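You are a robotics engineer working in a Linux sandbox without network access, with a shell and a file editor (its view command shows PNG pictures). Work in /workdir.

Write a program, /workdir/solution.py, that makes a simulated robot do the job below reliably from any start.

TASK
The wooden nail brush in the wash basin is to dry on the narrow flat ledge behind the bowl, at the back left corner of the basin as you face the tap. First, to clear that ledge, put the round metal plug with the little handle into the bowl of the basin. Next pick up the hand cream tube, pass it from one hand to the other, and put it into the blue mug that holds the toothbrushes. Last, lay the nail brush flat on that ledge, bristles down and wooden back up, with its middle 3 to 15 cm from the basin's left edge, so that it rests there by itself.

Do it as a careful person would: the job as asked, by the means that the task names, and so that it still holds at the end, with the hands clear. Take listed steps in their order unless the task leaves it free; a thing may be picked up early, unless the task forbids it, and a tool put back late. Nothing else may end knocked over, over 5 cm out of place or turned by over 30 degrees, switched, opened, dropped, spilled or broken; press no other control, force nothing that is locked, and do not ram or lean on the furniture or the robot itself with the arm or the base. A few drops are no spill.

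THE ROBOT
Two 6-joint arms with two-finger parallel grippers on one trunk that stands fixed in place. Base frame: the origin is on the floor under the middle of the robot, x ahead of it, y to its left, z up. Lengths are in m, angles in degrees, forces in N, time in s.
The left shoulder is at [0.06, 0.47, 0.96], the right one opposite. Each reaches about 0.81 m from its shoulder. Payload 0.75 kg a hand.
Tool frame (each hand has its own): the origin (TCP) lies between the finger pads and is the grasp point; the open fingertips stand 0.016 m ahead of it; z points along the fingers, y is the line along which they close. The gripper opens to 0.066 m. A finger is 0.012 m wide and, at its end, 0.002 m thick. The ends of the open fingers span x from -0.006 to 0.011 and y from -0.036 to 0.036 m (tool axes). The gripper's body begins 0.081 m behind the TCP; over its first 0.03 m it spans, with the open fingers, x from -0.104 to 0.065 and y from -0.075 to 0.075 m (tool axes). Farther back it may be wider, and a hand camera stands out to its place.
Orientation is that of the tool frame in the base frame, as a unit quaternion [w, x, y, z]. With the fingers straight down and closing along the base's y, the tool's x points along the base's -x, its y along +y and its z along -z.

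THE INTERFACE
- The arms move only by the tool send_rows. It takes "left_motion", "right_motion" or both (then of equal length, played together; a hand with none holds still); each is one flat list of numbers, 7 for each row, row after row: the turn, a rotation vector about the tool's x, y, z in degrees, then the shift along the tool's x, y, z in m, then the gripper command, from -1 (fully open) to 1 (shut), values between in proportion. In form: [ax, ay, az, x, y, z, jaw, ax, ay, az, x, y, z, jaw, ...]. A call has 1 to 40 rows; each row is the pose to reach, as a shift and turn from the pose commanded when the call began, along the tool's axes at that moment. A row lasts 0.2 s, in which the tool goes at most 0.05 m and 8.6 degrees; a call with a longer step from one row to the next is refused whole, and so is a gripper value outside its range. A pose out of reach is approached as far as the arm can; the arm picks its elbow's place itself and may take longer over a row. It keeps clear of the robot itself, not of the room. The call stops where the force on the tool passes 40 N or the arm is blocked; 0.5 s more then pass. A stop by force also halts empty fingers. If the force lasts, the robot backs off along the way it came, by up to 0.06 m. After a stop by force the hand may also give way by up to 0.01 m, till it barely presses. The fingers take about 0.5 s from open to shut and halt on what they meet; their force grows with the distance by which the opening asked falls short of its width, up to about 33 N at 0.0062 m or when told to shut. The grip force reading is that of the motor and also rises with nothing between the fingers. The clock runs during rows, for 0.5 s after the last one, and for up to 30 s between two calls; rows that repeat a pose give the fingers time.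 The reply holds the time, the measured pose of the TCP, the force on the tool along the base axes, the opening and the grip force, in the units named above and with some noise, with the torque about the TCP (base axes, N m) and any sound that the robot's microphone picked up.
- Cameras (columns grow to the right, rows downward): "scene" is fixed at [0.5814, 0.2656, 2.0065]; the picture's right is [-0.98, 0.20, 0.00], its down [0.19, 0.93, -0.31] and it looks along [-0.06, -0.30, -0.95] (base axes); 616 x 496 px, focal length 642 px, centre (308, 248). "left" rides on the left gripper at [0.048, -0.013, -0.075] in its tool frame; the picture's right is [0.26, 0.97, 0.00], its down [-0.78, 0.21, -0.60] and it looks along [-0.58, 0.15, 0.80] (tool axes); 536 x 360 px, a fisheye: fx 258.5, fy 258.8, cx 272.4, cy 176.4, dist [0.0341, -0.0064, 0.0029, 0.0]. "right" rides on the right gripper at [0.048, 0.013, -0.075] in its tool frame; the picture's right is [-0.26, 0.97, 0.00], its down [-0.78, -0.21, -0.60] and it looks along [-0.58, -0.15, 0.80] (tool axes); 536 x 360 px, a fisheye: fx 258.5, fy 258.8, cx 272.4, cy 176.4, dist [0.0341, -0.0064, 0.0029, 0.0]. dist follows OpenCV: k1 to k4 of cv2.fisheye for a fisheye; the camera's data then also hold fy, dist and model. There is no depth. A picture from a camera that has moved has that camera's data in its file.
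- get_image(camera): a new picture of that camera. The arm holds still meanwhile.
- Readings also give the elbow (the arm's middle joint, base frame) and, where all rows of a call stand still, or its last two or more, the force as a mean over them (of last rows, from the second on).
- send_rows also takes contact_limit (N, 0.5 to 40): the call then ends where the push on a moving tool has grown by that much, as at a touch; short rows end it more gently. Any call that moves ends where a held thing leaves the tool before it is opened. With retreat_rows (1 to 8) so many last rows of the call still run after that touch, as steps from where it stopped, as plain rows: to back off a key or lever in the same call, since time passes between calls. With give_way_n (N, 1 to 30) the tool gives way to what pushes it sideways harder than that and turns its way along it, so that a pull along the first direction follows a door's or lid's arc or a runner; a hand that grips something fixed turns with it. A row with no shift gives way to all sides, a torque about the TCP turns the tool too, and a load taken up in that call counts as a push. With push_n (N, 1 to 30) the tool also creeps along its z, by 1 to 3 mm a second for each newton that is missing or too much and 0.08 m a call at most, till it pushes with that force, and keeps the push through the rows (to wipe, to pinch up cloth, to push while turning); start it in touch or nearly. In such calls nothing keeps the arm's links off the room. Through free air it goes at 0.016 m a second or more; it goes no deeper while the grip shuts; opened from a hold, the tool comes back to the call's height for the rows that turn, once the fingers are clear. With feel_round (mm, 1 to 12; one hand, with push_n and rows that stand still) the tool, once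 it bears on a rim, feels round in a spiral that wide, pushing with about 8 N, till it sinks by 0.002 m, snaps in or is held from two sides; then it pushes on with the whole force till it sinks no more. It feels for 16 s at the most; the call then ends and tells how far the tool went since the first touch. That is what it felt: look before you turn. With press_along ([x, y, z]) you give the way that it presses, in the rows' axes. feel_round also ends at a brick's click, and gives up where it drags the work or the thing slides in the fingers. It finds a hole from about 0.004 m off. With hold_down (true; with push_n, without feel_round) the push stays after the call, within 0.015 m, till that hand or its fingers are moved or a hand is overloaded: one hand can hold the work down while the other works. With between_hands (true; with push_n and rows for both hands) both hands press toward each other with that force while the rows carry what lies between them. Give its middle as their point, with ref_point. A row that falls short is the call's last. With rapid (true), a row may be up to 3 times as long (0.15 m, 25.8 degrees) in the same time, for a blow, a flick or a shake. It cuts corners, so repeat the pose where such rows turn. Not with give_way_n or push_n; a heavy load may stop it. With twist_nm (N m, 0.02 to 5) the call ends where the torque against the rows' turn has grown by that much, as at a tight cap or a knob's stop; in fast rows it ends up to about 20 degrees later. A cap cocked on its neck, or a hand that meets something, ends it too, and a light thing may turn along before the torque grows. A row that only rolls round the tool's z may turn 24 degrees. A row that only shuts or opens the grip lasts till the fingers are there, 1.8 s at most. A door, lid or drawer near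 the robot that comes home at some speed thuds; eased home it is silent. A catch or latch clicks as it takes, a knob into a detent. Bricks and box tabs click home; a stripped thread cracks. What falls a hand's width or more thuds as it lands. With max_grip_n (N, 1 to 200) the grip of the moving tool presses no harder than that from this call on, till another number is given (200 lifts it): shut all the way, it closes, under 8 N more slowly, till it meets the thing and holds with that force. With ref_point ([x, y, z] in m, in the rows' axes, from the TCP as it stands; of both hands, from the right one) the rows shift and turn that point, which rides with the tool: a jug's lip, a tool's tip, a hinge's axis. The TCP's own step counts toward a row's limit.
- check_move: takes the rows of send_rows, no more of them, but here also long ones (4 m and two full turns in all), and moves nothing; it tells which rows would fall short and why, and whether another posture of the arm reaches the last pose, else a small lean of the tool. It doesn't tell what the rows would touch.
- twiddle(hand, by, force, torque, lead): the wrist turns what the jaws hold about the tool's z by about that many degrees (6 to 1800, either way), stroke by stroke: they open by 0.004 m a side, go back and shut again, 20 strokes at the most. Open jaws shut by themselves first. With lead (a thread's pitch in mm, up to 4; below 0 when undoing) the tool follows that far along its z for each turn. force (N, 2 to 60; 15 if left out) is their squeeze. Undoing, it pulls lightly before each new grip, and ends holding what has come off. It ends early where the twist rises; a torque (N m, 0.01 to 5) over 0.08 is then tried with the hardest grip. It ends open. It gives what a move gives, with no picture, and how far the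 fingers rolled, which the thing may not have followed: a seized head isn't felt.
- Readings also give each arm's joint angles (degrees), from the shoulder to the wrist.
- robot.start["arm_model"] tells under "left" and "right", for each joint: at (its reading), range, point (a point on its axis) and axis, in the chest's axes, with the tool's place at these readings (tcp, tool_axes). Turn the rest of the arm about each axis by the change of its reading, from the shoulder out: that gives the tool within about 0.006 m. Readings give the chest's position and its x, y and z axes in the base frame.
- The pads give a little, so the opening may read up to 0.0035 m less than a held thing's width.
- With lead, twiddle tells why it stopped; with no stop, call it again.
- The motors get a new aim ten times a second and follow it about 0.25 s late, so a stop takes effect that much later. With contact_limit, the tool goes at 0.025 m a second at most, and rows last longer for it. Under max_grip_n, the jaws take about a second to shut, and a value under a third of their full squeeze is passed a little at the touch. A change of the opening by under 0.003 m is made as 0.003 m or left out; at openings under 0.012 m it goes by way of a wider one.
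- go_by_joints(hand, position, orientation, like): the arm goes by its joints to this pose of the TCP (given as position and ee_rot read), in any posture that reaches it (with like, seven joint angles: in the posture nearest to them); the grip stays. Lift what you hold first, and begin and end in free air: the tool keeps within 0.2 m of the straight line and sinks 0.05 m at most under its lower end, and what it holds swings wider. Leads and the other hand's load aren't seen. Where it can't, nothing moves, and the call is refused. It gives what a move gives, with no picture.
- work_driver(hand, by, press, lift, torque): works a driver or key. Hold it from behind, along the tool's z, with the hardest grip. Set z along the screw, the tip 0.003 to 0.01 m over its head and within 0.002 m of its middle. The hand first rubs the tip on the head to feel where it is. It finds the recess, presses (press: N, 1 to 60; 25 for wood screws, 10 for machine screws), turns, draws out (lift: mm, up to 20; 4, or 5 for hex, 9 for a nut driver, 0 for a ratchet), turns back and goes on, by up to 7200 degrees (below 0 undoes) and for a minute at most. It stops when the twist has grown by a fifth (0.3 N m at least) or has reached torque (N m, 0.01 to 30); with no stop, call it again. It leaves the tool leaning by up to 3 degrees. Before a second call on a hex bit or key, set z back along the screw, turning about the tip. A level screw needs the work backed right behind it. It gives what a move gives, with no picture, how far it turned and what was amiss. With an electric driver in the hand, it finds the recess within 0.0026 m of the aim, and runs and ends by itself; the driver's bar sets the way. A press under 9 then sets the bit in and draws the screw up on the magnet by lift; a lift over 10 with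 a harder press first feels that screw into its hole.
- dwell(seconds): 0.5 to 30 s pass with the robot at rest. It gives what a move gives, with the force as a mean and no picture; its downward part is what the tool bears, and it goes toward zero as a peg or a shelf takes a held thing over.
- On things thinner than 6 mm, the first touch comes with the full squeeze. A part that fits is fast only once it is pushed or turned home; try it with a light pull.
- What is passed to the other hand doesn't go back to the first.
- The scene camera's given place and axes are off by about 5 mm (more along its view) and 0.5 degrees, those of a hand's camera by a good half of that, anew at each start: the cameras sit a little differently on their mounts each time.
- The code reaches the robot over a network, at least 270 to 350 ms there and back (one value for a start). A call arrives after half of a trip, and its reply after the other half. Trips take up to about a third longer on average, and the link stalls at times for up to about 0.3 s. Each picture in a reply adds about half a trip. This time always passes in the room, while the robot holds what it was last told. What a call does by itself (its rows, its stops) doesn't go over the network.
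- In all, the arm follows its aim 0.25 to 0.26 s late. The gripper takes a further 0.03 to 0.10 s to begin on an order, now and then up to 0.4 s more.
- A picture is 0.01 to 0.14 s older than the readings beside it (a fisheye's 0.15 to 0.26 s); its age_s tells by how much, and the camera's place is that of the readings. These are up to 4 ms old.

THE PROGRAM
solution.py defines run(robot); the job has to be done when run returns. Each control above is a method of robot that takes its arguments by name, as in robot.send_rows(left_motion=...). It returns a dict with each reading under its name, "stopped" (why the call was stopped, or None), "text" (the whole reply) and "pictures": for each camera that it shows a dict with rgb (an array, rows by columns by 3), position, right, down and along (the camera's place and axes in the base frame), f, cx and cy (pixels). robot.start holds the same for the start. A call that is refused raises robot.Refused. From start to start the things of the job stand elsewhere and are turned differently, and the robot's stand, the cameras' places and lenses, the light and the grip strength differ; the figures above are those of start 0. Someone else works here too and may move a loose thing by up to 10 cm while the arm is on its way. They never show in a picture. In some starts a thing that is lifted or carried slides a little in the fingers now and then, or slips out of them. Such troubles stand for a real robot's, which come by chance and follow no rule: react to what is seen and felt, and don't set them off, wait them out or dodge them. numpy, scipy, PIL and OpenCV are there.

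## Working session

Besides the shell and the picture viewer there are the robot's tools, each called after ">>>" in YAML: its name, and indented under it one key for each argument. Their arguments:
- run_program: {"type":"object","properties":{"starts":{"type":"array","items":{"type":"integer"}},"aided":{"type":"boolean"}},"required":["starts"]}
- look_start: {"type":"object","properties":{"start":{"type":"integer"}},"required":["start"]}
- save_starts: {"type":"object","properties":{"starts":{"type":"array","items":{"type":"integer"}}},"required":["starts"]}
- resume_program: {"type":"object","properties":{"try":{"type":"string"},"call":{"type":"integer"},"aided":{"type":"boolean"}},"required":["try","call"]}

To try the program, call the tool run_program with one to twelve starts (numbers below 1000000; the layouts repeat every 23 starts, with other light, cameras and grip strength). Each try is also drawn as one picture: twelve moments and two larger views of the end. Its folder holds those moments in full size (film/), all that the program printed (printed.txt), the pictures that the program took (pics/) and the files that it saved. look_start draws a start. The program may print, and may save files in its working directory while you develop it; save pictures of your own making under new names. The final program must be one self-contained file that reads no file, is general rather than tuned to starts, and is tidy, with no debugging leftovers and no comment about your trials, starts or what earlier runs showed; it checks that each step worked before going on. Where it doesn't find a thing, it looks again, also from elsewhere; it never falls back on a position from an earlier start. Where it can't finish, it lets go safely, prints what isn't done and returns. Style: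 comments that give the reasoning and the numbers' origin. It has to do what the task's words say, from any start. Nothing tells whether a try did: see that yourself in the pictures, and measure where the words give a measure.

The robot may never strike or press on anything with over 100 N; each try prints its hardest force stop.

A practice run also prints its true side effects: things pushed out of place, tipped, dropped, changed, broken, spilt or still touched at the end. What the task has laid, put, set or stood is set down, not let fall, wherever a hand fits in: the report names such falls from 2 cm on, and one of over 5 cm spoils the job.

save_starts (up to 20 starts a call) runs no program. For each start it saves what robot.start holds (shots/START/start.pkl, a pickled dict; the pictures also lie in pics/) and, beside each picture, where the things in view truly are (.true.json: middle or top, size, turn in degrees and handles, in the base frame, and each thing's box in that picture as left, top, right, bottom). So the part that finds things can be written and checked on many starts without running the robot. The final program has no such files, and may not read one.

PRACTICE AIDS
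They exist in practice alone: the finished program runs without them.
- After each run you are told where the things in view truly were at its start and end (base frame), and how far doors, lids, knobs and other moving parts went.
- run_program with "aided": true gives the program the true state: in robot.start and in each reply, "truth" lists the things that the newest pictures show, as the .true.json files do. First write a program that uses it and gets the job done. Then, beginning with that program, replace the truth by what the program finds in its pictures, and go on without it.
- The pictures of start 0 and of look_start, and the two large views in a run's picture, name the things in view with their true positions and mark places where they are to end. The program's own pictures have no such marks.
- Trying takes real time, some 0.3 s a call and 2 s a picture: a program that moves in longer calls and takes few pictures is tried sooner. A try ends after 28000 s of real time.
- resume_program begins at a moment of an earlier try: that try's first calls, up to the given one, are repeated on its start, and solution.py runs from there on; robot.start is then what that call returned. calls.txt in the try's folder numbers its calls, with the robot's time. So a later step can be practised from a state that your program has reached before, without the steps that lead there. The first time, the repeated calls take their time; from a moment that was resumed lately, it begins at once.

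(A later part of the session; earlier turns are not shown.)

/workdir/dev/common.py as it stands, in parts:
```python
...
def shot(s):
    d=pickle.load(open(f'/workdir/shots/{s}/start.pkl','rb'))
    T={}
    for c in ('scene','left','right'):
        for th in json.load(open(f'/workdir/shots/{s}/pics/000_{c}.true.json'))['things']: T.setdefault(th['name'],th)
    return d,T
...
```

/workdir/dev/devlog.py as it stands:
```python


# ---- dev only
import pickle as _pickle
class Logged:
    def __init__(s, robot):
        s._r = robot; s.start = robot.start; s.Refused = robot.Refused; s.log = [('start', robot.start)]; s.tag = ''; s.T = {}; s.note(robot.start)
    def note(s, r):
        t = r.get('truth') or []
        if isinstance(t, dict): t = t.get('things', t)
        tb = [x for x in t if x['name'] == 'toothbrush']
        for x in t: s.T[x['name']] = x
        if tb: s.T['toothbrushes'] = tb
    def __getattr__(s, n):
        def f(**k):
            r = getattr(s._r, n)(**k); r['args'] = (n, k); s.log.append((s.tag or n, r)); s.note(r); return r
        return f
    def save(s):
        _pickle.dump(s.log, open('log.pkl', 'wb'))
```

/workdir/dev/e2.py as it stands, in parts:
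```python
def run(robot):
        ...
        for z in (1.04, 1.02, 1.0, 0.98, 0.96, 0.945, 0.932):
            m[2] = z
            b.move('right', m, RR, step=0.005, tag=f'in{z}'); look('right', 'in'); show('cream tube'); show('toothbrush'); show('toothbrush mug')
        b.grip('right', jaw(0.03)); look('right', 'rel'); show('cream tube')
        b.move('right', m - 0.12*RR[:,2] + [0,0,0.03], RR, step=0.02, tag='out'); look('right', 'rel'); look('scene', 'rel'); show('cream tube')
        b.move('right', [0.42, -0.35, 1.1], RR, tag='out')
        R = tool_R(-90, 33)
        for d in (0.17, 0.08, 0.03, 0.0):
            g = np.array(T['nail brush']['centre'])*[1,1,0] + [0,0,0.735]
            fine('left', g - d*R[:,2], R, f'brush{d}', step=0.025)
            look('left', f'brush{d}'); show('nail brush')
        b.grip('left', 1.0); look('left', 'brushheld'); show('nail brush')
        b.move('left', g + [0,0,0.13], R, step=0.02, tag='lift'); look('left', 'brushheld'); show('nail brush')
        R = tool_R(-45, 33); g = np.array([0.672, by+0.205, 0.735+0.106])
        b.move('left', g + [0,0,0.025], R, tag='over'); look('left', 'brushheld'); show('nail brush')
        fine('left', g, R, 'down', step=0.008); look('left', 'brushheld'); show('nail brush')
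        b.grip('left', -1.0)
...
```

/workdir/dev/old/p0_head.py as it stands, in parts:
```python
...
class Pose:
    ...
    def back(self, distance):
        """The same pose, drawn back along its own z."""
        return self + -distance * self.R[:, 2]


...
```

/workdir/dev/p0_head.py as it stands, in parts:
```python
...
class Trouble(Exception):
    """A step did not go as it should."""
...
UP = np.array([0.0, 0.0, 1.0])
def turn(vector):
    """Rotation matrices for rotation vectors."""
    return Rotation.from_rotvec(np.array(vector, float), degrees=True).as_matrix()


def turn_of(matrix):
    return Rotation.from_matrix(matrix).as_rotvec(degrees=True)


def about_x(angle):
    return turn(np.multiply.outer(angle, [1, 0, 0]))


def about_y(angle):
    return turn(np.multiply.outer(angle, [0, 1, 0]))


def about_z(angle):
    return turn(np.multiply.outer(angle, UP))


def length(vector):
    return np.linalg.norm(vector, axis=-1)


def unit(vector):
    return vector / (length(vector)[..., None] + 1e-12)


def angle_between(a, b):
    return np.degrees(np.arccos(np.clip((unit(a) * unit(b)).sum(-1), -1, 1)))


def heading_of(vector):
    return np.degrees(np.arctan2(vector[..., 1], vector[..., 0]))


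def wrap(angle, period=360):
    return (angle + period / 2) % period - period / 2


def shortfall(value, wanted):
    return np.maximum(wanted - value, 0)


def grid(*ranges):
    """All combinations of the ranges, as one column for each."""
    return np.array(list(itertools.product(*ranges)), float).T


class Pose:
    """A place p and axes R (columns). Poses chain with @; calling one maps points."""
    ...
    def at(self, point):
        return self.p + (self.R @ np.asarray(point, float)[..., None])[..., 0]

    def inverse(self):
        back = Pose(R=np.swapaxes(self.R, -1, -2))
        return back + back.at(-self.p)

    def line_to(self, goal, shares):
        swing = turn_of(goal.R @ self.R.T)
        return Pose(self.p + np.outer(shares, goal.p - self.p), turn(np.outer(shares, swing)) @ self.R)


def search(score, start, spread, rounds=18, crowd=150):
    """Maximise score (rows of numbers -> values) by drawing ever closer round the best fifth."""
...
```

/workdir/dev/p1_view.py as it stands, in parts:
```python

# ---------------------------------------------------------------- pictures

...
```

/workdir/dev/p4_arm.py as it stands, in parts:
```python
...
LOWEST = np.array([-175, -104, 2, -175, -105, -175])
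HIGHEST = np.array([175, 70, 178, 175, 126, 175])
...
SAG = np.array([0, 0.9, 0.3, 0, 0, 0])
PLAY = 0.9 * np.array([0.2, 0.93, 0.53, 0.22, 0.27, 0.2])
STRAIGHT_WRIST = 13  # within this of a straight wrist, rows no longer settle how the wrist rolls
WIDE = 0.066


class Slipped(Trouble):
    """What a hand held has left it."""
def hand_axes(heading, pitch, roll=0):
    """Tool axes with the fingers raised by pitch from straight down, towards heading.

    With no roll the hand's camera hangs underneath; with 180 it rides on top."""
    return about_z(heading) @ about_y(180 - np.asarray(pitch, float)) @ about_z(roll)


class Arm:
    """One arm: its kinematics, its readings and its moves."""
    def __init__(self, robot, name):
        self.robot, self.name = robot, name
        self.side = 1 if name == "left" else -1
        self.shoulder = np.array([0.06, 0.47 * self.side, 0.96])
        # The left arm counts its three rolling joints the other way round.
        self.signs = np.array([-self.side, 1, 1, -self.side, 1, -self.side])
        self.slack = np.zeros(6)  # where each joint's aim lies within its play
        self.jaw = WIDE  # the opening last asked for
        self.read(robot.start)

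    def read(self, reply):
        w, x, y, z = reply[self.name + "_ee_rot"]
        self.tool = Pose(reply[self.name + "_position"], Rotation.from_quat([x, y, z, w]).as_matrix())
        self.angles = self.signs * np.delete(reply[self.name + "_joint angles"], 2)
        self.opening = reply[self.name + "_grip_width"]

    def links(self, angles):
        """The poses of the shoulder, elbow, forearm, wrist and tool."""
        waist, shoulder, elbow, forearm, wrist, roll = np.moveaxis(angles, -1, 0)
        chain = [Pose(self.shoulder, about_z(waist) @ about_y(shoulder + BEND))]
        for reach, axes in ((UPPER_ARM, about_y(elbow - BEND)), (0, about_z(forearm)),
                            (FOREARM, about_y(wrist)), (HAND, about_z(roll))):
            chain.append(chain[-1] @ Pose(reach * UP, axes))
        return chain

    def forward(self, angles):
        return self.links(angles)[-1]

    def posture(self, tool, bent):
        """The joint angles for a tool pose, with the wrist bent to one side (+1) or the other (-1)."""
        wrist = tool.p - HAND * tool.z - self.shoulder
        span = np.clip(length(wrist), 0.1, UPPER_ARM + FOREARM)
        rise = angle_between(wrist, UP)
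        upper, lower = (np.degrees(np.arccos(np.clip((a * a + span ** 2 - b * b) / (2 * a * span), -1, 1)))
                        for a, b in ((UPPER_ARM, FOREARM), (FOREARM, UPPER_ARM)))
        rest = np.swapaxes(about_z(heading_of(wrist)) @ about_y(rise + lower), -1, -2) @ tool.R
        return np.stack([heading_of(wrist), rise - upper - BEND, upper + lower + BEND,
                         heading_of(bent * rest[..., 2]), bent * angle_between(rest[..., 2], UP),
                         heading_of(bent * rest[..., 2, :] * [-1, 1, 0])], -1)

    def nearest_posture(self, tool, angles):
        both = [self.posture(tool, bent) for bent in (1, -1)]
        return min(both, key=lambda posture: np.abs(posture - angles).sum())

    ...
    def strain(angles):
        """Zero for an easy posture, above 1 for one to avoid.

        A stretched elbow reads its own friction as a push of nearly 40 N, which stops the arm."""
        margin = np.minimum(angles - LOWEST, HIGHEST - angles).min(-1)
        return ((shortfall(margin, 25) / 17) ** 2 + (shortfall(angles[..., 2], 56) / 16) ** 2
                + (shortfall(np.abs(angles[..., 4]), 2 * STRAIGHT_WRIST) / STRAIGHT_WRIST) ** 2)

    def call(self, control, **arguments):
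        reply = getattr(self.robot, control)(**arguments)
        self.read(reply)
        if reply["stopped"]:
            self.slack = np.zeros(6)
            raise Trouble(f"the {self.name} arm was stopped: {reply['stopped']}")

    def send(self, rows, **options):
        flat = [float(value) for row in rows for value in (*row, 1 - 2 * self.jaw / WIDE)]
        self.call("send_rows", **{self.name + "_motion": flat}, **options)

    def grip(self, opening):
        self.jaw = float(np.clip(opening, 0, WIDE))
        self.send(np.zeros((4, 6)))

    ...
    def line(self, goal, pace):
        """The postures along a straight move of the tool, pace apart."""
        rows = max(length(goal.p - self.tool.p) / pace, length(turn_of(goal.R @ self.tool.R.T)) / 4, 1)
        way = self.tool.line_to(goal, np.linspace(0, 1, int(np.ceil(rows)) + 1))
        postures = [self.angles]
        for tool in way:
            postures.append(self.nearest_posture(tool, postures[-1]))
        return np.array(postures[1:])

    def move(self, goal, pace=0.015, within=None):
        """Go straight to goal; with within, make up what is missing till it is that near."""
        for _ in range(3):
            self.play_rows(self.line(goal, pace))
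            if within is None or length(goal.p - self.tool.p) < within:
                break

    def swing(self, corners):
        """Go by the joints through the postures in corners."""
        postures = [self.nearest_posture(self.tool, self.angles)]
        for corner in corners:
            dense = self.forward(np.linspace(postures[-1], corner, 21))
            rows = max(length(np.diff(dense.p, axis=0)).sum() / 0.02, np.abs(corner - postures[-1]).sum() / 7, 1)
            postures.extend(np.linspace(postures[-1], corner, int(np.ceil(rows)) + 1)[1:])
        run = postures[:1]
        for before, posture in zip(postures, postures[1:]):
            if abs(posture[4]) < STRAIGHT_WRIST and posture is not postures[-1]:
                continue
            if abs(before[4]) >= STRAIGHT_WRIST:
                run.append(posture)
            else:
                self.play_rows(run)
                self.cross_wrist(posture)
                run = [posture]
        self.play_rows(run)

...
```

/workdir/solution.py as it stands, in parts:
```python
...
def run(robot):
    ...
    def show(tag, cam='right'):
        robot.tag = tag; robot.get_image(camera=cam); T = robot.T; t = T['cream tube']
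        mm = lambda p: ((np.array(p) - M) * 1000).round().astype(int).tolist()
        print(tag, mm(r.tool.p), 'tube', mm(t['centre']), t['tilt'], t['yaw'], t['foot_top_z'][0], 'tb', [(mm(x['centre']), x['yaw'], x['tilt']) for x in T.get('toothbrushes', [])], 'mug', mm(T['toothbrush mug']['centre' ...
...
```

```bash
cd /workdir/dev
cat > p3_room.py <<'E'


# ---------------------------------------------------------------- the room

# The basin's own frame lies in the middle of its top, x towards the wall. Its measures, and
# those of the things, were taken from pictures.
RIM_HEIGHT, BOWL_DEPTH = 0.812, 0.106
BASIN_HALF, BASIN_CORNER = np.array([0.227, 0.299]), 0.05
LEDGE_EDGE, WALL = 0.107, 0.230
BOWL_MIDDLE = np.array([-0.048, 0, -BOWL_DEPTH])
FLOOR_HALF, BOWL_SLOPE = np.array([0.105, 0.21]), 0.5  # its flat floor; run over rise of its sides

# Blocks as (lowest corner, highest corner, rounding of the upright edges).
FIXTURES = [((WALL, -2, -1), (1, 2, 2), 0),
            ((0.139, -0.028, 0), (0.195, 0.028, 0.135), 0.027),  # tap
            ((0.048, -0.018, 0.055), (0.19, 0.018, 0.145), 0.01),  # its spout and lever
            ((0.115, 0.325, -0.3), (WALL, 0.45, 0.25), 0.03),  # towel
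            ((0.2, 0.42, 0.28), (WALL, 0.58, 0.38), 0),  # light switches
            ((-1, -2, -1), (-0.26, 2, 0.02), 0)]  # the robot's table

# A thing's frame lies in the middle of its foot, x along its longer side.
BLOCKS = {
    "plug": [((-0.024, -0.024, 0), (0.024, 0.024, 0.004), 0.024),
             ((-0.008, -0.008, 0), (0.008, 0.008, 0.024), 0.008)],
    "tube": [((-0.017, -0.016, 0), (0.017, 0.016, 0.07), 0.015),
             ((-0.022, -0.008, 0.07), (0.022, 0.008, 0.125), 0.007)],
    "brush": [((-0.048, -0.018, 0), (0.048, 0.018, 0.034), 0.01)],
    "soap": [((-0.025, -0.036, 0), (0.025, 0.036, 0.134), 0.02),
             ((-0.045, -0.02, 0.134), (0.018, 0.02, 0.172), 0.01)],
    "mug": [((-0.039, -0.039, 0), (0.039, 0.039, 0.105), 0.039),
            ((-0.013, -0.047, 0.105), (0.013, -0.018, 0.138), 0),  # the toothbrushes lean to the right
            ((-0.013, -0.064, 0.138), (0.013, -0.034, 0.172), 0)]}

# What moves is a set of balls (x, y, z, radius). A finger's y counts outward from its pad.
FINGER_BALLS = np.array([[0.003, 0.002, 0.015, 0.003], [0.003, 0.004, 0.005, 0.006], [0.003, 0.008, -0.008, 0.008],
                         [0.002, 0.012, -0.022, 0.012], [0.003, 0.023, -0.038, 0.021], [-0.003, 0.02, -0.06, 0.02]])
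GRIPPER_BALLS = np.array(
    [[x, y, -0.096, 0.018] for x in (-0.024, 0, 0.024) for y in (-0.06, -0.03, 0, 0.03, 0.06)]  # rail
    + [[x, y, -0.101, 0.022] for x in (-0.058, -0.086) for y in (-0.007, 0.007)]  # housing
    + [[0.048, y, -0.09, 0.022] for y in (-0.008, 0.008)]  # camera
    + [[0, 0, z, 0.042] for z in (-0.135, -0.17, -0.205)])
LOAD_BALLS = {"plug": np.array([[x, y, 0.008, 0.008] for x in (-0.012, 0.012) for y in (-0.012, 0.012)]),
              "tube": np.array([[0, 0, z, 0.016] for z in (0.014, 0.04, 0.065, 0.09, 0.11)]),
              "brush": np.array([[x, 0, 0.018, 0.018] for x in (-0.032, 0, 0.032)])}


def block_gap(points, low, high, rounding):
    """The distance of points from a block; negative inside it."""
    out = np.maximum(low - points, points - high)
    plan = out[..., :2] + rounding
    beside = length(np.maximum(plan, 0)) + np.minimum(plan.max(-1), 0) - rounding
    both = np.stack([beside, out[..., 2]], -1)
    return length(np.maximum(both, 0)) + np.minimum(both.max(-1), 0)


def ball_gaps(first, second):
    """For each ball of the first set, its distance from the second; a set is (places, radii)."""
    apart = length(first[0][..., :, None, :] - second[0][..., None, :, :])
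    return (apart - second[1]).min(-1) - first[1]


def crowding(gaps, wanted=0.012):
    """A cost for passing close: a ball that just touches costs about 2."""
    return np.square(shortfall(gaps, wanted) / 0.008).sum(-1)


class Room:
    """The basin and where the loose things were last seen, except those in a hand."""

    def __init__(self, basin):
        self.basin = basin
        self.things = {}

    def gaps(self, places, radii):
        local = (places - self.basin.p) @ self.basin.R
        bowl = local - BOWL_MIDDLE
        to_sides = (FLOOR_HALF + BOWL_SLOPE * bowl[..., 2:] - np.abs(bowl[..., :2])).min(-1)
        inside = np.minimum(bowl[..., 2], to_sides / np.hypot(1, BOWL_SLOPE))
        gap = np.maximum(block_gap(local, (*-BASIN_HALF, -1), (*BASIN_HALF, 0), BASIN_CORNER), inside)
        for block in FIXTURES:
            gap = np.minimum(gap, block_gap(local, *block))
        for name, thing in self.things.items():
            local = (places - thing.p) @ thing.R
            for block in BLOCKS[name]:
                gap = np.minimum(gap, block_gap(local, *block))
        return gap - radii

    def in_bowl(self, point):
        local = self.basin.inverse().at(point)
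        return bool((np.abs(local - BOWL_MIDDLE)[:2] < FLOOR_HALF + 0.045).all() and local[2] < -0.03)
E
python - <<'E'
import re
s=open('p4_arm.py').read()
s=s.replace('''        self.jaw = WIDE  # the opening last asked for
''','''        self.jaw = WIDE  # the opening last asked for
        self.load, self.hold = None, None  # the name of what it holds, and its pose in the tool frame
        self.misreading = np.zeros(6)  # of the joints, as the hand's pictures show it
''')
s=s.replace('''        self.tool = Pose(reply[self.name + "_position"], Rotation.from_quat([x, y, z, w]).as_matrix())
''','''        self.reading = Pose(reply[self.name + "_position"], Rotation.from_quat([x, y, z, w]).as_matrix())
''')
s=s.replace('''    def links(self, angles):''','''    def skew(self, angles):
        """The turn from the tool's axes as read to its true ones. Its place is read well enough."""
        return self.forward(angles + self.misreading).R @ np.swapaxes(self.forward(angles).R, -1, -2)

    @property
    def tool(self):
        return Pose(self.reading.p, self.skew(self.angles) @ self.reading.R)

    def links(self, angles):''')
s=s.replace('''    def posture(self, tool, bent):''','''    def balls(self, angles, opening=None, load=True):
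        """The forearm, the hand and its load as (places, radii)."""
        chain = self.links(angles)
        finger = FINGER_BALLS + [0, (self.opening if opening is None else opening) / 2, 0, 0]
        hand = [finger, finger * [1, -1, 1, 1], GRIPPER_BALLS]
        if self.load and load:
            balls = LOAD_BALLS[self.load]
            hand.append(np.c_[self.hold(balls[:, :3]), balls[:, 3]])
        hand = np.vstack(hand)
        places = np.concatenate([chain[-1](hand[:, :3]), chain[2](np.outer([0.12, 0.18, 0.24], UP))], -2)
        # The true hand may be turned 4 degrees about its tip from where it is thought to be.
        return places, np.r_[hand[:, 3] + 0.04 * shortfall(hand[:, 2], 0), [0.045] * 3]

    def posture(self, tool, bent):''')
s=s.replace('''        rows = max(length(goal.p - self.tool.p) / pace, length(turn_of(goal.R @ self.tool.R.T)) / 4, 1)
        way = self.tool.line_to(goal, np.linspace(0, 1, int(np.ceil(rows)) + 1))
''','''        goal = Pose(goal.p, self.skew(self.nearest_posture(goal, self.angles)).T @ goal.R)
        rows = max(length(goal.p - self.reading.p) / pace, length(turn_of(goal.R @ self.reading.R.T)) / 4, 1)
        way = self.reading.line_to(goal, np.linspace(0, 1, int(np.ceil(rows)) + 1))
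''')
s=s.replace("postures = [self.nearest_posture(self.tool, self.angles)]","postures = [self.nearest_posture(self.reading, self.angles)]")
s=s.replace('''        self.read(reply)
        if reply["stopped"]:
            self.slack = np.zeros(6)
            raise''','''        self.read(reply)
        if reply["stopped"]:
            self.slack = np.zeros(6)
        if self.load and self.opening < EMPTY:
            load, self.load = self.load, None
            raise Slipped(f"the {load} slipped out of the {self.name} hand")
        if reply["stopped"]:
            raise''')
s=s.replace("WIDE = 0.066\n","WIDE, EMPTY = 0.066, 0.002  # openings: the widest, and less than anything here leaves\n")
open('p4_arm.py','w').write(s)
E
cat > p5_job.py <<'E'


# ---------------------------------------------------------------- the job

TUBE_LENGTH = 0.125
MUG_HEIGHT, MUG_FLOOR = 0.105, 0.005
PAD_MIDDLE = 0.003  # the pads lie this far along the tool's x
LOOK_FROM = 0.11


def grasps(height, headings, pitches, roll, depth=0.0):
    """Tool poses in a thing's frame that have its axis at this height between the pads."""
    return Pose(height * UP, hand_axes(headings, pitches, roll)) @ Pose([-PAD_MIDDLE, 0, -depth])


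def drawn_back(tool, distance):
    return tool + -distance * tool.z


class Job:
    def __init__(self, robot):
        self.left, self.right = Arm(robot, "left"), Arm(robot, "right")
        self.eyes = Eyes(robot, self.left, self.right)
        self.room = self.eyes.survey()

    # ------------------------------------------------------------ planning

    def other(self, arm):
        return self.right if arm is self.left else self.left

    def costs(self, arm, tools, opening=None, standoffs=(0,)):
        """How awkward each tool pose is, and the posture that it takes."""
        best = np.full(len(tools.p), np.inf), np.zeros((len(tools.p), 6))
        for bent in (1, -1):
            postures = [arm.posture(drawn_back(tools, distance), bent) for distance in standoffs]
            cost = np.max([arm.strain(posture) for posture in postures], 0)
            usable = cost < 4
            cost[~usable] += 1000
            if usable.any():
                cost[usable] += np.max([crowding(self.room.gaps(*arm.balls(posture[usable], opening)))
                                        for posture in postures], 0)
            better = cost < best[0]
            best[0][better], best[1][better] = cost[better], postures[-1][better]
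        return best

    def travel(self, arm, posture):
        """Go to a posture by the clearest of a few routes."""
        def raised(angles, lift):
            return arm.posture(arm.forward(angles) + lift, np.sign(angles[4]))

        lifts = [(0, 0, 0), (0, 0, 0.06), (-0.07, 0, 0.02), (-0.07, 0, 0.12)]
        routes = [[arm.angles, raised(arm.angles, first), raised(posture, last), posture]
                  for first in lifts for last in lifts]
        other = self.other(arm).balls(self.other(arm).angles)

        def cost(route):
            way = np.vstack([np.linspace(a, b, 12) for a, b in zip(route, route[1:])])
            balls = arm.balls(way)
            steps = length(np.diff(balls[0], axis=0)).mean(-1)
            close = crowding(np.minimum(self.room.gaps(*balls), ball_gaps(balls, other) - 0.02), 0.025)
            beyond = shortfall(np.minimum(way - LOWEST, HIGHEST - way), 3).sum(-1) + shortfall(way[:, 2], 38)
            return steps @ (1 + (close + beyond)[1:])

        route = min(routes, key=cost)
        arm.swing([b for a, b in zip(route, route[1:]) if np.abs(b - a).max() > 0.5])

    def travel_to(self, arm, tool):
        self.travel(arm, self.costs(arm, tool[None])[1][0])

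    def park(self, arm):
        """Wait beside the basin's front, out of the other hand's and the scene camera's way."""
        if arm is self.left:
            self.travel_to(arm, Pose([0.36, 0.42, 1.03], hand_axes(-40, 35)))
        else:
            self.travel_to(arm, Pose([0.33, -0.29, 1.06], hand_axes(85, 60, 180)))

    # ------------------------------------------------------------ taking things

    def close_in(self, arm, name, choose, opening):
        """Bring the open hand round a thing, looking anew at every step, as it may be moved meanwhile.

        choose gives the best tool pose for the thing's pose and the last choice."""
        goal = choose(self.room.things[name], None)
        arm.jaw = WIDE
        self.travel(arm, self.costs(arm, goal[None], opening, (0, LOOK_FROM))[1][0])
        for _ in range(12):
            thing = self.room.things[name] = self.eyes.watch(arm, name, self.room)
            goal = choose(thing, goal)
            miss = goal.inverse().at(arm.tool.p)
            behind, aside = -miss[2], np.hypot(*miss[:2])
            turned = length(turn_of(goal.R @ arm.tool.R.T))
            if aside > 0.025 or turned > 12:
                arm.move(drawn_back(arm.tool, max(LOOK_FROM - behind, 0)))
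                self.travel(arm, self.costs(arm, goal[None], opening, (0, LOOK_FROM))[1][0])
                continue
            if behind < 0.004 and length(miss) < 0.005:
                return thing
            if aside > 0.004 + 0.2 * behind:
                distance = max(behind, 0)
            else:
                distance = 0.05 if behind > 0.08 else 0.025 if behind > 0.04 else 0
            arm.jaw = opening
            arm.move(drawn_back(goal, distance), pace=0.01, within=0.002 + 0.08 * distance)
        raise Trouble(f"the {arm.name} hand did not get round the {name}")

    def chooser(self, arm, options, opening, dislike=0.0):
        """A choice among grasps (in the thing's frame) that sticks to the last one where it can."""
        def choose(thing, last):
            tools = thing @ options
            cost = self.costs(arm, tools, opening, (0, 0.05, LOOK_FROM))[0] + dislike
            if last is not None:
                cost = cost + np.minimum(length(turn_of(tools.R @ last.R.T)) / 5, 3)
            if cost.min() > 100:
                raise Trouble(f"the {arm.name} hand cannot get at it")
            self.cost = cost.min()
            return tools[np.argmin(cost)]
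        return choose

    def take(self, arm, name, choose, opening, widths):
        thing = self.close_in(arm, name, choose, opening)
        hold = arm.tool.inverse() @ thing
        arm.grip(0)
        if not widths[0] < arm.opening < widths[1]:
            raise Trouble(f"the {arm.name} hand shut to {arm.opening:.3f} m, which is not the {name}")
        del self.room.things[name]
        # Shutting has drawn the thing to the middle between the pads.
        between = hold.p - hold.z * (hold.p @ hold.z)
        arm.load, arm.hold = name, hold + [0, -between[1], 0]

    def lift(self, arm, height):
        arm.move(arm.tool + height * UP, pace=0.008)
        arm.hold = self.eyes.in_hand(arm)

    def set_down(self, arm, spots, dislike=0.0, opening=WIDE):
        """Lower the load onto the best of some spots, let go and draw the hand back."""
        name = arm.load
        cost, postures = self.costs(arm, spots @ arm.hold.inverse(), opening)
        best = np.argmin(cost + dislike)
        spot = spots[best]
        self.cost = cost[best]
        self.travel(arm, arm.posture((spot + 0.03 * UP) @ arm.hold.inverse(), np.sign(postures[best, 4])))
        arm.hold = self.eyes.in_hand(arm)
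        arm.move((spot + 0.015 * UP) @ arm.hold.inverse(), pace=0.008, within=0.004)
        arm.move(spot @ arm.hold.inverse(), pace=0.005, within=0.003)
        self.let_go(arm, opening)
        self.room.things[name] = spot
        arm.move(drawn_back(arm.tool, 0.09) + 0.015 * UP, pace=0.01)

    def let_go(self, arm, opening):
        arm.load = None
        arm.grip(opening)

    # ------------------------------------------------------------ the steps

    def clear_plug(self):
        arm, room = self.left, self.room
        heading, pitch = grid(np.arange(-180, 180, 6), np.arange(25, 61, 5))
        options = grasps(0.021, heading, pitch, 0, depth=0.004)
        self.take(arm, "plug", self.chooser(arm, options, 0.046, ((pitch - 40) / 20) ** 2), 0.046, (0.004, 0.022))
        self.lift(arm, 0.025)
        # Right of the drain it is out of the way of the brush, and of anything that may fall.
        x, y, yaw = grid(np.arange(-0.05, 0.051, 0.025), np.arange(-0.12, 0.121, 0.03), np.arange(-180, 180, 15))
        spots = room.basin @ Pose(BOWL_MIDDLE + np.c_[x, y, 0 * x], about_z(yaw))
        near_brush = shortfall(length(spots.p - room.things["brush"].p), 0.13) / 0.02
        self.set_down(arm, spots, near_brush + np.hypot(x, y) / 0.1, 0.046)

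    def take_tube(self):
        arm = self.left
        heading, pitch = grid(np.arange(-180, 180, 5), np.arange(45, 71, 5))
        # The other hand will come along the crimp, so it must not point across this one.
        across = shortfall(-np.abs(wrap(heading, 180)), -50) / 15
        options = grasps(0.036, heading, pitch, 0)
        self.take(arm, "tube", self.chooser(arm, options, 0.054, across ** 2), 0.054, (0.02, 0.04))
        self.lift(arm, 0.02)

    def mug_spots(self):
        """The tube on the mug's floor, on the side that the toothbrushes lean away from, at any turn."""
        return self.room.things["mug"] @ Pose([-0.007, 0.011, MUG_FLOOR + 0.006], about_z(np.arange(-180, 180, 3)))

    def crimp_pitch(self):
        """How the right hand must hold the tube to get it upright into the mug."""
        pitches = np.arange(56, 85, 4)
        cost = [self.mug_costs(grasps(TUBE_LENGTH - 0.014, 0, pitch, 180).inverse())[0].min() for pitch in pitches]
        return pitches[np.argmin(cost + ((pitches - 72) / 20) ** 2)]

    def mug_costs(self, hold):
        tools = self.mug_spots() @ hold.inverse()
        arm = self.right
        cost = np.full((2, len(tools.p)), 0.0)
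        for row, bent in enumerate((1, -1)):
            postures = np.array([arm.posture(tools + height * UP, bent) for height in (0, 0.04, 0.08, 0.12)])
            close = crowding(self.room.gaps(*arm.balls(postures, 0.022, load=False)))
            cost[row] = (arm.strain(postures) + close).max(0)
        return cost.min(0), 1 - 2 * cost.argmin(0)

    def plan_meeting(self, pitch):
        """Where the left hand offers the tube, and the right hand's grasp in the tube's frame."""
        left, right = self.left, self.right
        middle = self.room.basin.at(BOWL_MIDDLE)

        def layout(rows, end):
            grasp = grasps(TUBE_LENGTH - 0.014, end + rows[:, 6], pitch, 180)
            tube = Pose(rows[:, :3], about_z(rows[:, 3] - end) @ about_x(rows[:, 4]) @ about_y(rows[:, 5]))
            return tube, grasp

        def score(rows, end):
            tube, grasp = layout(rows, end)
            giver = left.posture(tube @ left.hold.inverse(), 1)
            leaving = left.posture(drawn_back(tube @ left.hold.inverse(), 0.08), 1)
            taker = np.array([right.posture(drawn_back(tube @ grasp, distance), 1) for distance in (0, LOOK_FROM)])
            giving, taking = left.balls(giver), right.balls(taker[0], 0.04)
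            cost = (np.maximum(left.strain(giver), left.strain(leaving)) + right.strain(taker).max(0)
                    + crowding(self.room.gaps(*giving), 0.04) + crowding(self.room.gaps(*taking), 0.04)
                    + crowding(ball_gaps(left.balls(giver, load=False), taking), 0.025))
            # Upright and low over the bowl, a tube that slips does no harm.
            astray = shortfall(FLOOR_HALF - 0.03, np.abs(tube.p - middle)[:, :2].clip(FLOOR_HALF - 0.03) * 0) * 0
            astray = np.maximum(np.abs(tube.p - middle)[:, :2] - (FLOOR_HALF - 0.04), 0)
            cost += (length(astray) / 0.03) ** 2 + ((tube.p[:, 2] - RIM_HEIGHT) / 0.15) ** 2
            return -cost - (angle_between(tube.z, UP) / 25) ** 2 - (rows[:, 6] / 10) ** 2

        start, spread = [0.41, -0.03, 0.87, 90, 0, 0, 0], [0.03, 0.05, 0.03, 30, 12, 12, 5]
        found = {end: search(lambda rows: score(rows, end), start, spread, rounds=14) for end in (0, 180)}
        end = max(found, key=lambda end: found[end][1])
        tube, grasp = layout(found[end][0][None], end)
        self.cost = -found[end][1]
        return tube[0], grasp[0]

    def pass_tube(self):
        left, right = self.left, self.right
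        tube, grasp = self.plan_meeting(self.crimp_pitch())
        self.travel(left, left.posture(tube @ left.hold.inverse(), 1))
        left.hold = self.eyes.in_hand(left)
        self.room.things["tube"] = left.tool @ left.hold
        self.take(right, "tube", lambda tube, last: tube @ grasp, 0.04, (0.004, 0.02))
        self.let_go(left, WIDE)
        left.move(drawn_back(left.tool, 0.08))
        right.grip(0)
        self.park(left)

    def stow_tube(self):
        arm = self.right
        arm.hold = self.eyes.in_hand(arm)
        cost, bent = self.mug_costs(arm.hold)
        best = np.argmin(cost)
        self.cost = cost[best]
        above = (MUG_HEIGHT + 0.006) * UP
        over = (self.mug_spots()[best] + above) @ arm.hold.inverse()
        self.travel(arm, arm.posture(over + -0.06 * unit(over.z * [1, 1, 0]), bent[best]))
        for _ in range(5):
            arm.move((self.mug_spots()[best] + above) @ arm.hold.inverse(), pace=0.008, within=0.003)
            arm.hold = self.eyes.in_hand(arm)
            self.room.things["mug"] = self.eyes.watch(arm, "mug", self.room)
            if length((self.mug_spots()[best].p - arm.tool.at(arm.hold.p))[:2]) < 0.004:
                break
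        spot = self.mug_spots()[best]
        arm.move((spot + 0.075 * UP) @ arm.hold.inverse(), pace=0.005)
        self.eyes.in_hand(arm)
        arm.move(spot @ arm.hold.inverse(), pace=0.005, within=0.005)
        self.eyes.in_hand(arm)
        self.let_go(arm, 0.024)
        arm.move(drawn_back(arm.tool, 0.08) + 0.02 * UP, pace=0.008)
        self.eyes.watch(arm, "mug", self.room)
        arm.jaw = WIDE
        self.park(arm)

    def ledge_spots(self):
        """The brush on the ledge, and how much each spot is disliked.

        Its middle is to lie 3 to 15 cm from the left edge, so 9 cm leaves most room for error."""
        x, inset, yaw = grid((0.152, 0.160, 0.168), (0.07, 0.09, 0.11), np.arange(-180, 180, 10))
        spots = self.room.basin @ Pose(np.c_[x, BASIN_HALF[1] - inset, 0 * x], about_z(yaw))
        overhang = shortfall(x - 0.048 * np.abs(np.cos(np.radians(yaw))), LEDGE_EDGE + 0.015)
        return spots, (overhang / 0.015) ** 2 + ((inset - 0.09) / 0.04) ** 2

    def lay_brush(self):
        arm = self.left
        spots, dislike = self.ledge_spots()
        end, pitch = grid((0, 180), np.arange(15, 56, 5))
        options = grasps(0.026, end, pitch, 0, depth=0.002)
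        later = np.array([(self.costs(arm, spots @ grasp, 0.056)[0] + dislike).min() for grasp in options])
        self.take(arm, "brush", self.chooser(arm, options, 0.058, later), 0.058, (0.028, 0.042))
        self.lift(arm, 0.025)
        self.set_down(arm, spots, dislike, 0.056)
        self.eyes.watch(arm, "brush", self.room)
        self.park(arm)

    def do(self):
        self.park(self.right)
        self.clear_plug()
        self.take_tube()
        self.pass_tube()
        self.stow_tube()
        self.lay_brush()
E
cat > aided.py <<'E'


class Eyes:
    def __init__(s, robot, left, right): s.robot = robot
    def pose(s, name):
        t = s.robot.T[{'plug': 'plug', 'tube': 'cream tube', 'brush': 'nail brush', 'mug': 'toothbrush mug', 'soap': 'soap dispenser'}[name]]
        return Pose(np.array(t['centre']) - t['size'][2] / 2 * UP, about_z(t['yaw'] if name in ('tube', 'brush') else 0))
    def survey(s):
        by = s.robot.T['wash basin']['top'][1]
        room = Room(Pose([0.515, by, 0.812]))
        for n in ('plug', 'tube', 'brush', 'mug'): room.things[n] = s.pose(n)
        room.things['soap'] = Pose([0.688, by + 0.088, 0.812])
        s.robot.tag = 'open'; s.robot.get_image(camera='scene')
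        return room
    def watch(s, arm, name, room):
        s.robot.tag = 'watch ' + name; s.robot.get_image(camera=arm.name); s.robot.tag = ''
        p = s.pose(name)
        if name in room.things and length(p.p - room.things[name].p) > 0.015: print('MOVED', name, (p.p - room.things[name].p).round(3), 'dist', round(length(p.p - arm.tool.p), 3))
        return p
    def in_hand(s, arm):
        s.robot.tag = 'held ' + arm.load; s.robot.get_image(camera=arm.name); s.robot.tag = ''
        p = s.pose(arm.load); now = arm.tool @ arm.hold
        h = {'plug': 0.012, 'tube': 0.0625, 'brush': 0.017}[arm.load]
        return arm.tool.inverse() @ (now + (p.at(h * UP) - now.at(h * UP)))


def run(robot):
    robot = Logged(robot)
    try:
        job = Job(robot)
        for step in ('clear_plug', 'take_tube', 'pass_tube', 'stow_tube', 'lay_brush'):
            if step == 'clear_plug': job.park(job.right)
            getattr(job, step)()
            print(step, round(job.cost, 1), end='; ')
            robot.tag = 'after ' + step; robot.get_image(camera='scene'); robot.tag = ''
    except Trouble as e:
        print('TROUBLE', e)
        robot.get_image(camera='scene')
    finally:
        robot.save()
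E
cat > fake.py <<'E'
"""A kinematic stand-in for the robot, to catch plain bugs before a real try."""
import sys, time, numpy as np
from common import shot
src=open('/workdir/solution.py').read(); G={}; exec(compile(src,'solution.py','exec'),G); globals().update({k:v for k,v in G.items() if not k.startswith('__')})
class Fake:
    class Refused(Exception): pass
    def __init__(s, n):
        d,T=shot(n); s.T=T; d=dict(d); d['truth']=list(T.values()); s.start=d; s.arms={h:Arm(s,h) for h in('left','right')}
        s.cmd={h:a.angles-SAG for h,a in s.arms.items()}; s.q={h:a.angles.copy() for h,a in s.arms.items()}; s.w={'left':.066,'right':.066}; s.held={}; s.t=0; s.mina3=180
    def reply(s):
        r={'stopped':None,'pictures':{},'truth':[dict(t) for t in s.T.values()]}
        for h,a in s.arms.items():
            P=a.forward(s.q[h]); x,y,z,w=Rotation.from_matrix(P.R).as_quat()
            r.update({h+'_position':P.p,h+'_ee_rot':[w,x,y,z],h+'_joint angles':np.insert(a.signs*s.q[h],2,0),h+'_grip_width':s.w[h]})
        return r
    def to(s,h,qc):
        s.cmd[h]=qc; s.q[h]=np.clip(s.q[h],qc+SAG-PLAY/.9,qc+SAG+PLAY/.9); s.mina3=min(s.mina3,qc[2])
        assert (qc>LOWEST).all() and (qc<HIGHEST).all(),(h,qc)
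        if h in s.held:
            n,hold=s.held[h]; P=s.arms[h].forward(s.q[h])@hold; s.T[n]=dict(s.T[n],centre=P.p,yaw=heading_of(P.x))
    def send_rows(s,**k):
        for h,a in s.arms.items():
            if h+'_motion' not in k: continue
            rows=np.array(k[h+'_motion']).reshape(-1,7); assert 1<=len(rows)<=40; P0=a.forward(s.cmd[h]); prev=P0; s.t+=.2*len(rows)+.8
            for r in rows:
                P=P0@Pose(r[3:6],turn(r[:3])); assert length(P.p-prev.p)<.05 and length(turn_of(P.R@prev.R.T))<8.6,(length(P.p-prev.p),length(turn_of(P.R@prev.R.T))); prev=P
                s.to(h,a.nearest_posture(P,s.cmd[h]))
            w=(1-rows[-1,6])*.033; P=a.forward(s.q[h])
            if w>0.001: s.held.pop(h,None); s.w[h]=w
            elif h not in s.held:
                n=min(('plug','cream tube','nail brush'),key=lambda n:length(s.T[n]['centre']-P.p)); s.w[h]={'plug':.016,'cream tube':.029 if h=='left' else .0096,'nail brush':.035}[n]
                s.held[h]=(n,P.inverse()@Pose(s.T[n]['centre'],about_z(s.T[n]['yaw']))); print('  grasp',h,n,'head %.0f pitch %.0f'%(heading_of(P.z),angle_between(P.z,-UP)),P.p.round(3),s.q[h].round())
            if (rows[:,:6]==0).all() and w>.001: print('  open',h,'head %.0f pitch %.0f'%(heading_of(P.z),angle_between(P.z,-UP)),P.p.round(3),s.q[h].round())
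        return s.reply()
    def go_by_joints(s,hand,position,orientation,like):
        a=s.arms[hand]; w,x,y,z=orientation; print('  goj',hand,s.q[hand].round(),np.round(like)); s.to(hand,a.nearest_posture(Pose(position,Rotation.from_quat([x,y,z,w]).as_matrix()),a.signs*np.delete(like,2))); return s.reply()
    def get_image(s,camera): r=s.reply(); s.t+=.4; return r
G['Logged'].save=lambda s:None
np.set_printoptions(suppress=True,linewidth=200)
for n in map(int,sys.argv[1:]):
    t=time.time(); f=Fake(n); print('start',n); run(f); print('time',round(f.t),'cpu',round(time.time()-t,1),'min elbow',round(f.mina3))
E
cat p0_head.py p3_room.py p4_arm.py p5_job.py devlog.py aided.py > ../solution.py; python fake.py 0 1 16
```

```text
start 0
  grasp left plug head 6 pitch 55 [0.666 0.205 0.838] [-32.  50.  71.  72.  32. -94.]Traceback (most recent call last):
  File "/workdir/dev/fake.py", line 41, in <module>
    t=time.time(); f=Fake(n); print('start',n); run(f); print('time',round(f.t),'cpu',round(time.time()-t,1),'min elbow',round(f.mina3))
                                                ~~~^^^
  File "solution.py", line 737, in run
    getattr(job, step)()
    ~~~~~~~~~~~~~~~~~~^^
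  File "solution.py", line 557, in clear_plug
    self.set_down(arm, spots, near_brush + np.hypot(x, y) / 0.1, 0.046)
    ~~~~~~~~~~~~~^^^^^^^^^^^^^^^^^^^^^^^^^^^^^^^^^^^^^^^^^^^^^^^^^^^^^^
  File "solution.py", line 535, in set_down
    arm.move((spot + 0.015 * UP) @ arm.hold.inverse(), pace=0.008, within=0.004)
    ~~~~~~~~^^^^^^^^^^^^^^^^^^^^^^^^^^^^^^^^^^^^^^^^^^^^^^^^^^^^^^^^^^^^^^^^^^^^
  File "solution.py", line 363, in move
    self.play_rows(self.line(goal, pace))
    ~~~~~~~~~~~~~~^^^^^^^^^^^^^^^^^^^^^^^
  File "solution.py", line 348, in play_rows
    self.send(np.c_[turn_of(steps.R), steps.p])
    ~~~~~~~~~^^^^^^^^^^^^^^^^^^^^^^^^^^^^^^^^^^
  File "solution.py", line 328, in send
    self.call("send_rows", **{self.name + "_motion": flat}, **options)
    ~~~~~~~~~^^^^^^^^^^^^^^^^^^^^^^^^^^^^^^^^^^^^^^^^^^^^^^^^^^^^^^^^^
  File "solution.py", line 316, in call
    reply = getattr(self.robot, control)(**arguments)
  File "solution.py", line 701, in f
    r = getattr(s._r, n)(**k); r['args'] = (n, k); s.log.append((s.tag or n, r)); s.note(r); return r
  File "/workdir/dev/fake.py", line 27, in send_rows
    s.to(h,a.nearest_posture(P,s.cmd[h]))
    ~~~~^^^^^^^^^^^^^^^^^^^^^^^^^^^^^^^^^
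  File "/workdir/dev/fake.py", line 18, in to
    assert (qc>LOWEST).all() and (qc<HIGHEST).all(),(h,qc)
           ^^^^^^^^^^^^^^^^^^^^^^^^^^^^^^^^^^^^^^^^
AssertionError: ('left', array([-58.03320522,  70.71366712,  45.36003225,  59.03579   ,  17.78055663, -68.78957339]))
```

```bash
cd /workdir/dev; python - <<'E'
s=open('p4_arm.py').read()
s=s.replace('''        # The true hand may be turned 4 degrees about its tip from where it is thought to be.
        return places, np.r_[hand[:, 3] + 0.04 * shortfall(hand[:, 2], 0), [0.045] * 3]
''','''        # The fingertips are led by the camera; farther back, the hand's true place is less sure.
        return places, np.r_[hand[:, 3] + np.clip(0.002 - 0.15 * hand[:, 2], 0.002, 0.015), [0.055] * 3]
''')
open('p4_arm.py','w').write(s)
s=open('p3_room.py').read()
s=s.replace('''def crowding(gaps, wanted=0.012):
    """A cost for passing close: a ball that just touches costs about 2."""
    return np.square(shortfall(gaps, wanted) / 0.008).sum(-1)''','''def crowding(gaps, wanted=0.0):
    """A cost for passing close: 1 for each ball that is 8 mm nearer than wanted."""
    return np.square(shortfall(gaps, wanted) / 0.008).sum(-1)''')
open('p3_room.py','w').write(s)
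s=open('p5_job.py').read()
s=s.replace("ball_gaps(balls, other) - 0.02), 0.025)","ball_gaps(balls, other)), 0.015)").replace("gaps(*giving), 0.04)","gaps(*giving), 0.03)").replace("gaps(*taking), 0.04)","gaps(*taking), 0.03)").replace("taking), 0.025))","taking)))")
s=s.replace("            astray = shortfall(FLOOR_HALF - 0.03, np.abs(tube.p - middle)[:, :2].clip(FLOOR_HALF - 0.03) * 0) * 0\n","")
open('p5_job.py','w').write(s)
E
cat > t10.py <<'E'
import numpy as np
for f in 'p0_head p3_room p4_arm p5_job'.split(): exec(open(f+'.py').read())
from common import shot
np.set_printoptions(suppress=True,linewidth=220,precision=1)
class R: start=shot(0)[0]
job=Job.__new__(Job); job.left,job.right=Arm(R,'left'),Arm(R,'right')
for by in(-0.057,):
  job.room=Room(Pose([0.515,by,0.812]))
  for arm,roll in((job.left,0),(job.right,180),(job.right,0)):
    print(arm.name,roll,'best cost/heading/pitch; rows x, cols y')
    for x in(0.38,0.43,0.48,0.53):
        out=[]
        for y in np.arange(0.18,-0.19,-0.06):
            h,p=grid(np.arange(-180,180,10),np.arange(0,61,5))
            c,a=job.costs(arm,Pose([x,by+y,0.732],hand_axes(h,p,roll)),0.046,(0,0.1)); i=c.argmin(); out.append('%5.1f/%4d/%2d'%(min(c[i],99),h[i],p[i]))
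        print(x,' | '.join(out))
E
python t10.py
```

```text
left 0 best cost/heading/pitch; rows x, cols y
0.38   1.2/ 150/15 |   0.2/-140/20 |   1.0/-140/20 |   5.2/-120/40 |  17.6/-110/55 |  99.0/ -80/50 |  99.0/-180/ 0
0.43   0.1/  40/10 |   0.0/ -50/20 |   0.2/ -70/30 |   0.7/ -80/40 |   2.3/ -80/45 |  99.0/ -50/60 |  99.0/-180/ 0
0.48   0.4/  40/10 |   0.1/ -40/25 |   0.4/ -50/30 |   1.2/ -50/35 |   3.3/ -70/55 |  99.0/-180/ 0 |  99.0/-180/ 0
0.53   0.9/  30/30 |   0.4/ -50/30 |   0.9/ -40/35 |   2.3/ -30/55 |  99.0/ -60/60 |  99.0/-180/ 0 |  99.0/-180/ 0
right 180 best cost/heading/pitch; rows x, cols y
0.38  31.0/ 100/40 |   5.7/ 120/45 |   1.5/ 150/10 |   0.3/ 150/10 |   0.0/ 160/10 |   0.0/-180/10 |   0.3/-150/25
0.43   2.7/  80/45 |   0.8/  80/40 |   0.2/  70/30 |   0.0/  70/25 |   0.0/  70/15 |   0.0/-180/ 0 |   0.0/-130/ 5
0.48  21.1/  70/55 |   1.4/  60/40 |   0.5/  40/30 |   0.1/  70/30 |   0.0/  70/30 |   0.0/ -10/20 |   0.0/ -50/ 5
0.53  99.0/  60/60 |   2.7/  40/45 |   1.0/  40/35 |   0.4/  50/30 |   0.1/  60/30 |   0.0/  10/25 |   0.1/ -40/20
right 0 best cost/heading/pitch; rows x, cols y
0.38  32.2/ 100/40 |   5.6/ 120/40 |   1.2/ 140/20 |   0.3/ 140/20 |   0.0/ 150/15 |   0.0/-180/15 |   2.4/-130/35
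0.43   2.7/  80/45 |   0.8/  80/40 |   0.2/  70/30 |   0.0/  70/25 |   0.0/  10/15 |   0.0/-180/ 0 |   0.0/-100/15
0.48   3.8/  70/55 |   1.3/  40/40 |   0.5/  50/30 |   0.1/  40/25 |   0.0/  40/20 |   0.0/ -10/20 |   0.0/ -50/10
0.53  99.0/  60/60 |   2.5/  30/55 |   1.0/  50/35 |   0.4/  60/55 |   0.1/  30/55 |   0.0/  10/25 |   0.1/ -40/20
```

```bash
cd /workdir/dev; python - <<'E'
s=open('p5_job.py').read()
a=s.index("    def clear_plug(self):"); b=s.index("    def take_tube(self):")
s=s[:a]+'''    def later_costs(self, arm, options, spots, dislike, opening):
        """For each grasp, how awkward it will be to set the thing down on the best of the spots."""
        return np.array([(self.costs(arm, spots @ grasp, opening)[0] + dislike).min() for grasp in options])

    def bowl_spots(self):
        """A thing on the bowl's floor, and how much each spot is disliked."""
        x, y, yaw = grid(np.arange(-0.06, 0.061, 0.02), np.arange(-0.12, 0.141, 0.02), np.arange(-180, 180, 15))
        spots = self.room.basin @ Pose(BOWL_MIDDLE + np.c_[x, y, 0 * x], about_z(yaw))
        dislike = np.hypot(x, y) / 0.1
        if "brush" in self.room.things:
            # Room for the plug's disc and a finger beside the brush.
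            dislike += crowding(block_gap(self.room.things["brush"].inverse()(spots.p), *BLOCKS["brush"][0])[:, None], 0.05)
        return spots, dislike

    def clear_plug(self):
        arm = self.left
        spots, dislike = self.bowl_spots()
        pitches = np.arange(25, 56, 5)
        later = self.later_costs(arm, grasps(0.021, 0, pitches, 0, depth=0.004), spots, dislike, 0.046)
        heading, pitch = grid(np.arange(-180, 180, 6), pitches)
        options = grasps(0.021, heading, pitch, 0, depth=0.004)
        self.take(arm, "plug", self.chooser(arm, options, 0.046, np.interp(pitch, pitches, later)), 0.046, (0.004, 0.022))
        self.lift(arm, 0.025)
        self.set_down(arm, spots, dislike, 0.046)

'''+s[b:]
s=s.replace("later = np.array([(self.costs(arm, spots @ grasp, 0.056)[0] + dislike).min() for grasp in options])","later = self.later_costs(arm, options, spots, dislike, 0.056)")
open('p5_job.py','w').write(s)
E
cat p0_head.py p3_room.py p4_arm.py p5_job.py devlog.py aided.py > ../solution.py; python fake.py 0 1 16 11 2>&1 | cut -c1-150
```

```text
start 0
  goj left [ -3.  10.  84. -77.  15.  84.] [ 20.  12.   0.  85. 104. -15. -97.]
  grasp left plug head 6 pitch 45 [0.667 0.205 0.838] [ -31.   51.   63. -134.  -36.  112.]
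  goj left [-45.  38.  78. -73. -14.  51.] [57. 41.  0. 72.  8. 13. 10.]
  open left head -39 pitch 45 [ 0.466 -0.097  0.732] [-58.  68.  52.  38.  22. -50.]
clear_plug 2.2;   grasp left cream tube head -18 pitch 70 [0.67  0.121 0.85 ] [ -34.   53.   72.  133.   21. -141.]
take_tube 0.5; Traceback (most recent call last):
  File "/workdir/dev/fake.py", line 41, in <module>
    t=time.time(); f=Fake(n); print('start',n); run(f); print('time',round(f.t),'cpu',round(time.time()-t,1),'min elbow',round(f.mina3))
                                                ~~~^^^
  File "solution.py", line 749, in run
    getattr(job, step)()
    ~~~~~~~~~~~~~~~~~~^^
  File "solution.py", line 634, in pass_tube
    tube, grasp = self.plan_meeting(self.crimp_pitch())
                                    ~~~~~~~~~~~~~~~~^^
  File "solution.py", line 588, in crimp_pitch
    cost = [self.mug_costs(grasps(TUBE_LENGTH - 0.014, 0, pitch, 180).inverse())[0].min() for pitch in pitches]
            ~~~~~~~~~~~~~~^^^^^^^^^^^^^^^^^^^^^^^^^^^^^^^^^^^^^^^^^^^^^^^^^^^^^^
  File "solution.py", line 597, in mug_costs
    close = crowding(self.room.gaps(*arm.balls(postures, 0.022, load=False)))
                                     ~~~~~~~~~^^^^^^^^^^^^^^^^^^^^^^^^^^^^^
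  File "solution.py", line 279, in balls
    chain = self.links(angles)
  File "solution.py", line 268, in links
    chain = [Pose(self.shoulder, about_z(waist) @ about_y(shoulder + BEND))]
                                 ~~~~~~~^^^^^^^
  File "solution.py", line 37, in about_z
    return turn(np.multiply.outer(angle, UP))
  File "solution.py", line 21, in turn
    return Rotation.from_rotvec(np.array(vector, float), degrees=True).as_matrix()
           ~~~~~~~~~~~~~~~~~~~~^^^^^^^^^^^^^^^^^^^^^^^^^^^^^^^^^^^^^^^
  File "scipy/spatial/transform/_rotation.pyx", line 1280, in scipy.spatial.transform._rotation.Rotation.from_rotvec
ValueError: Expected `rot_vec` to have shape (3,) or (N, 3), got (4, 120, 3)
```

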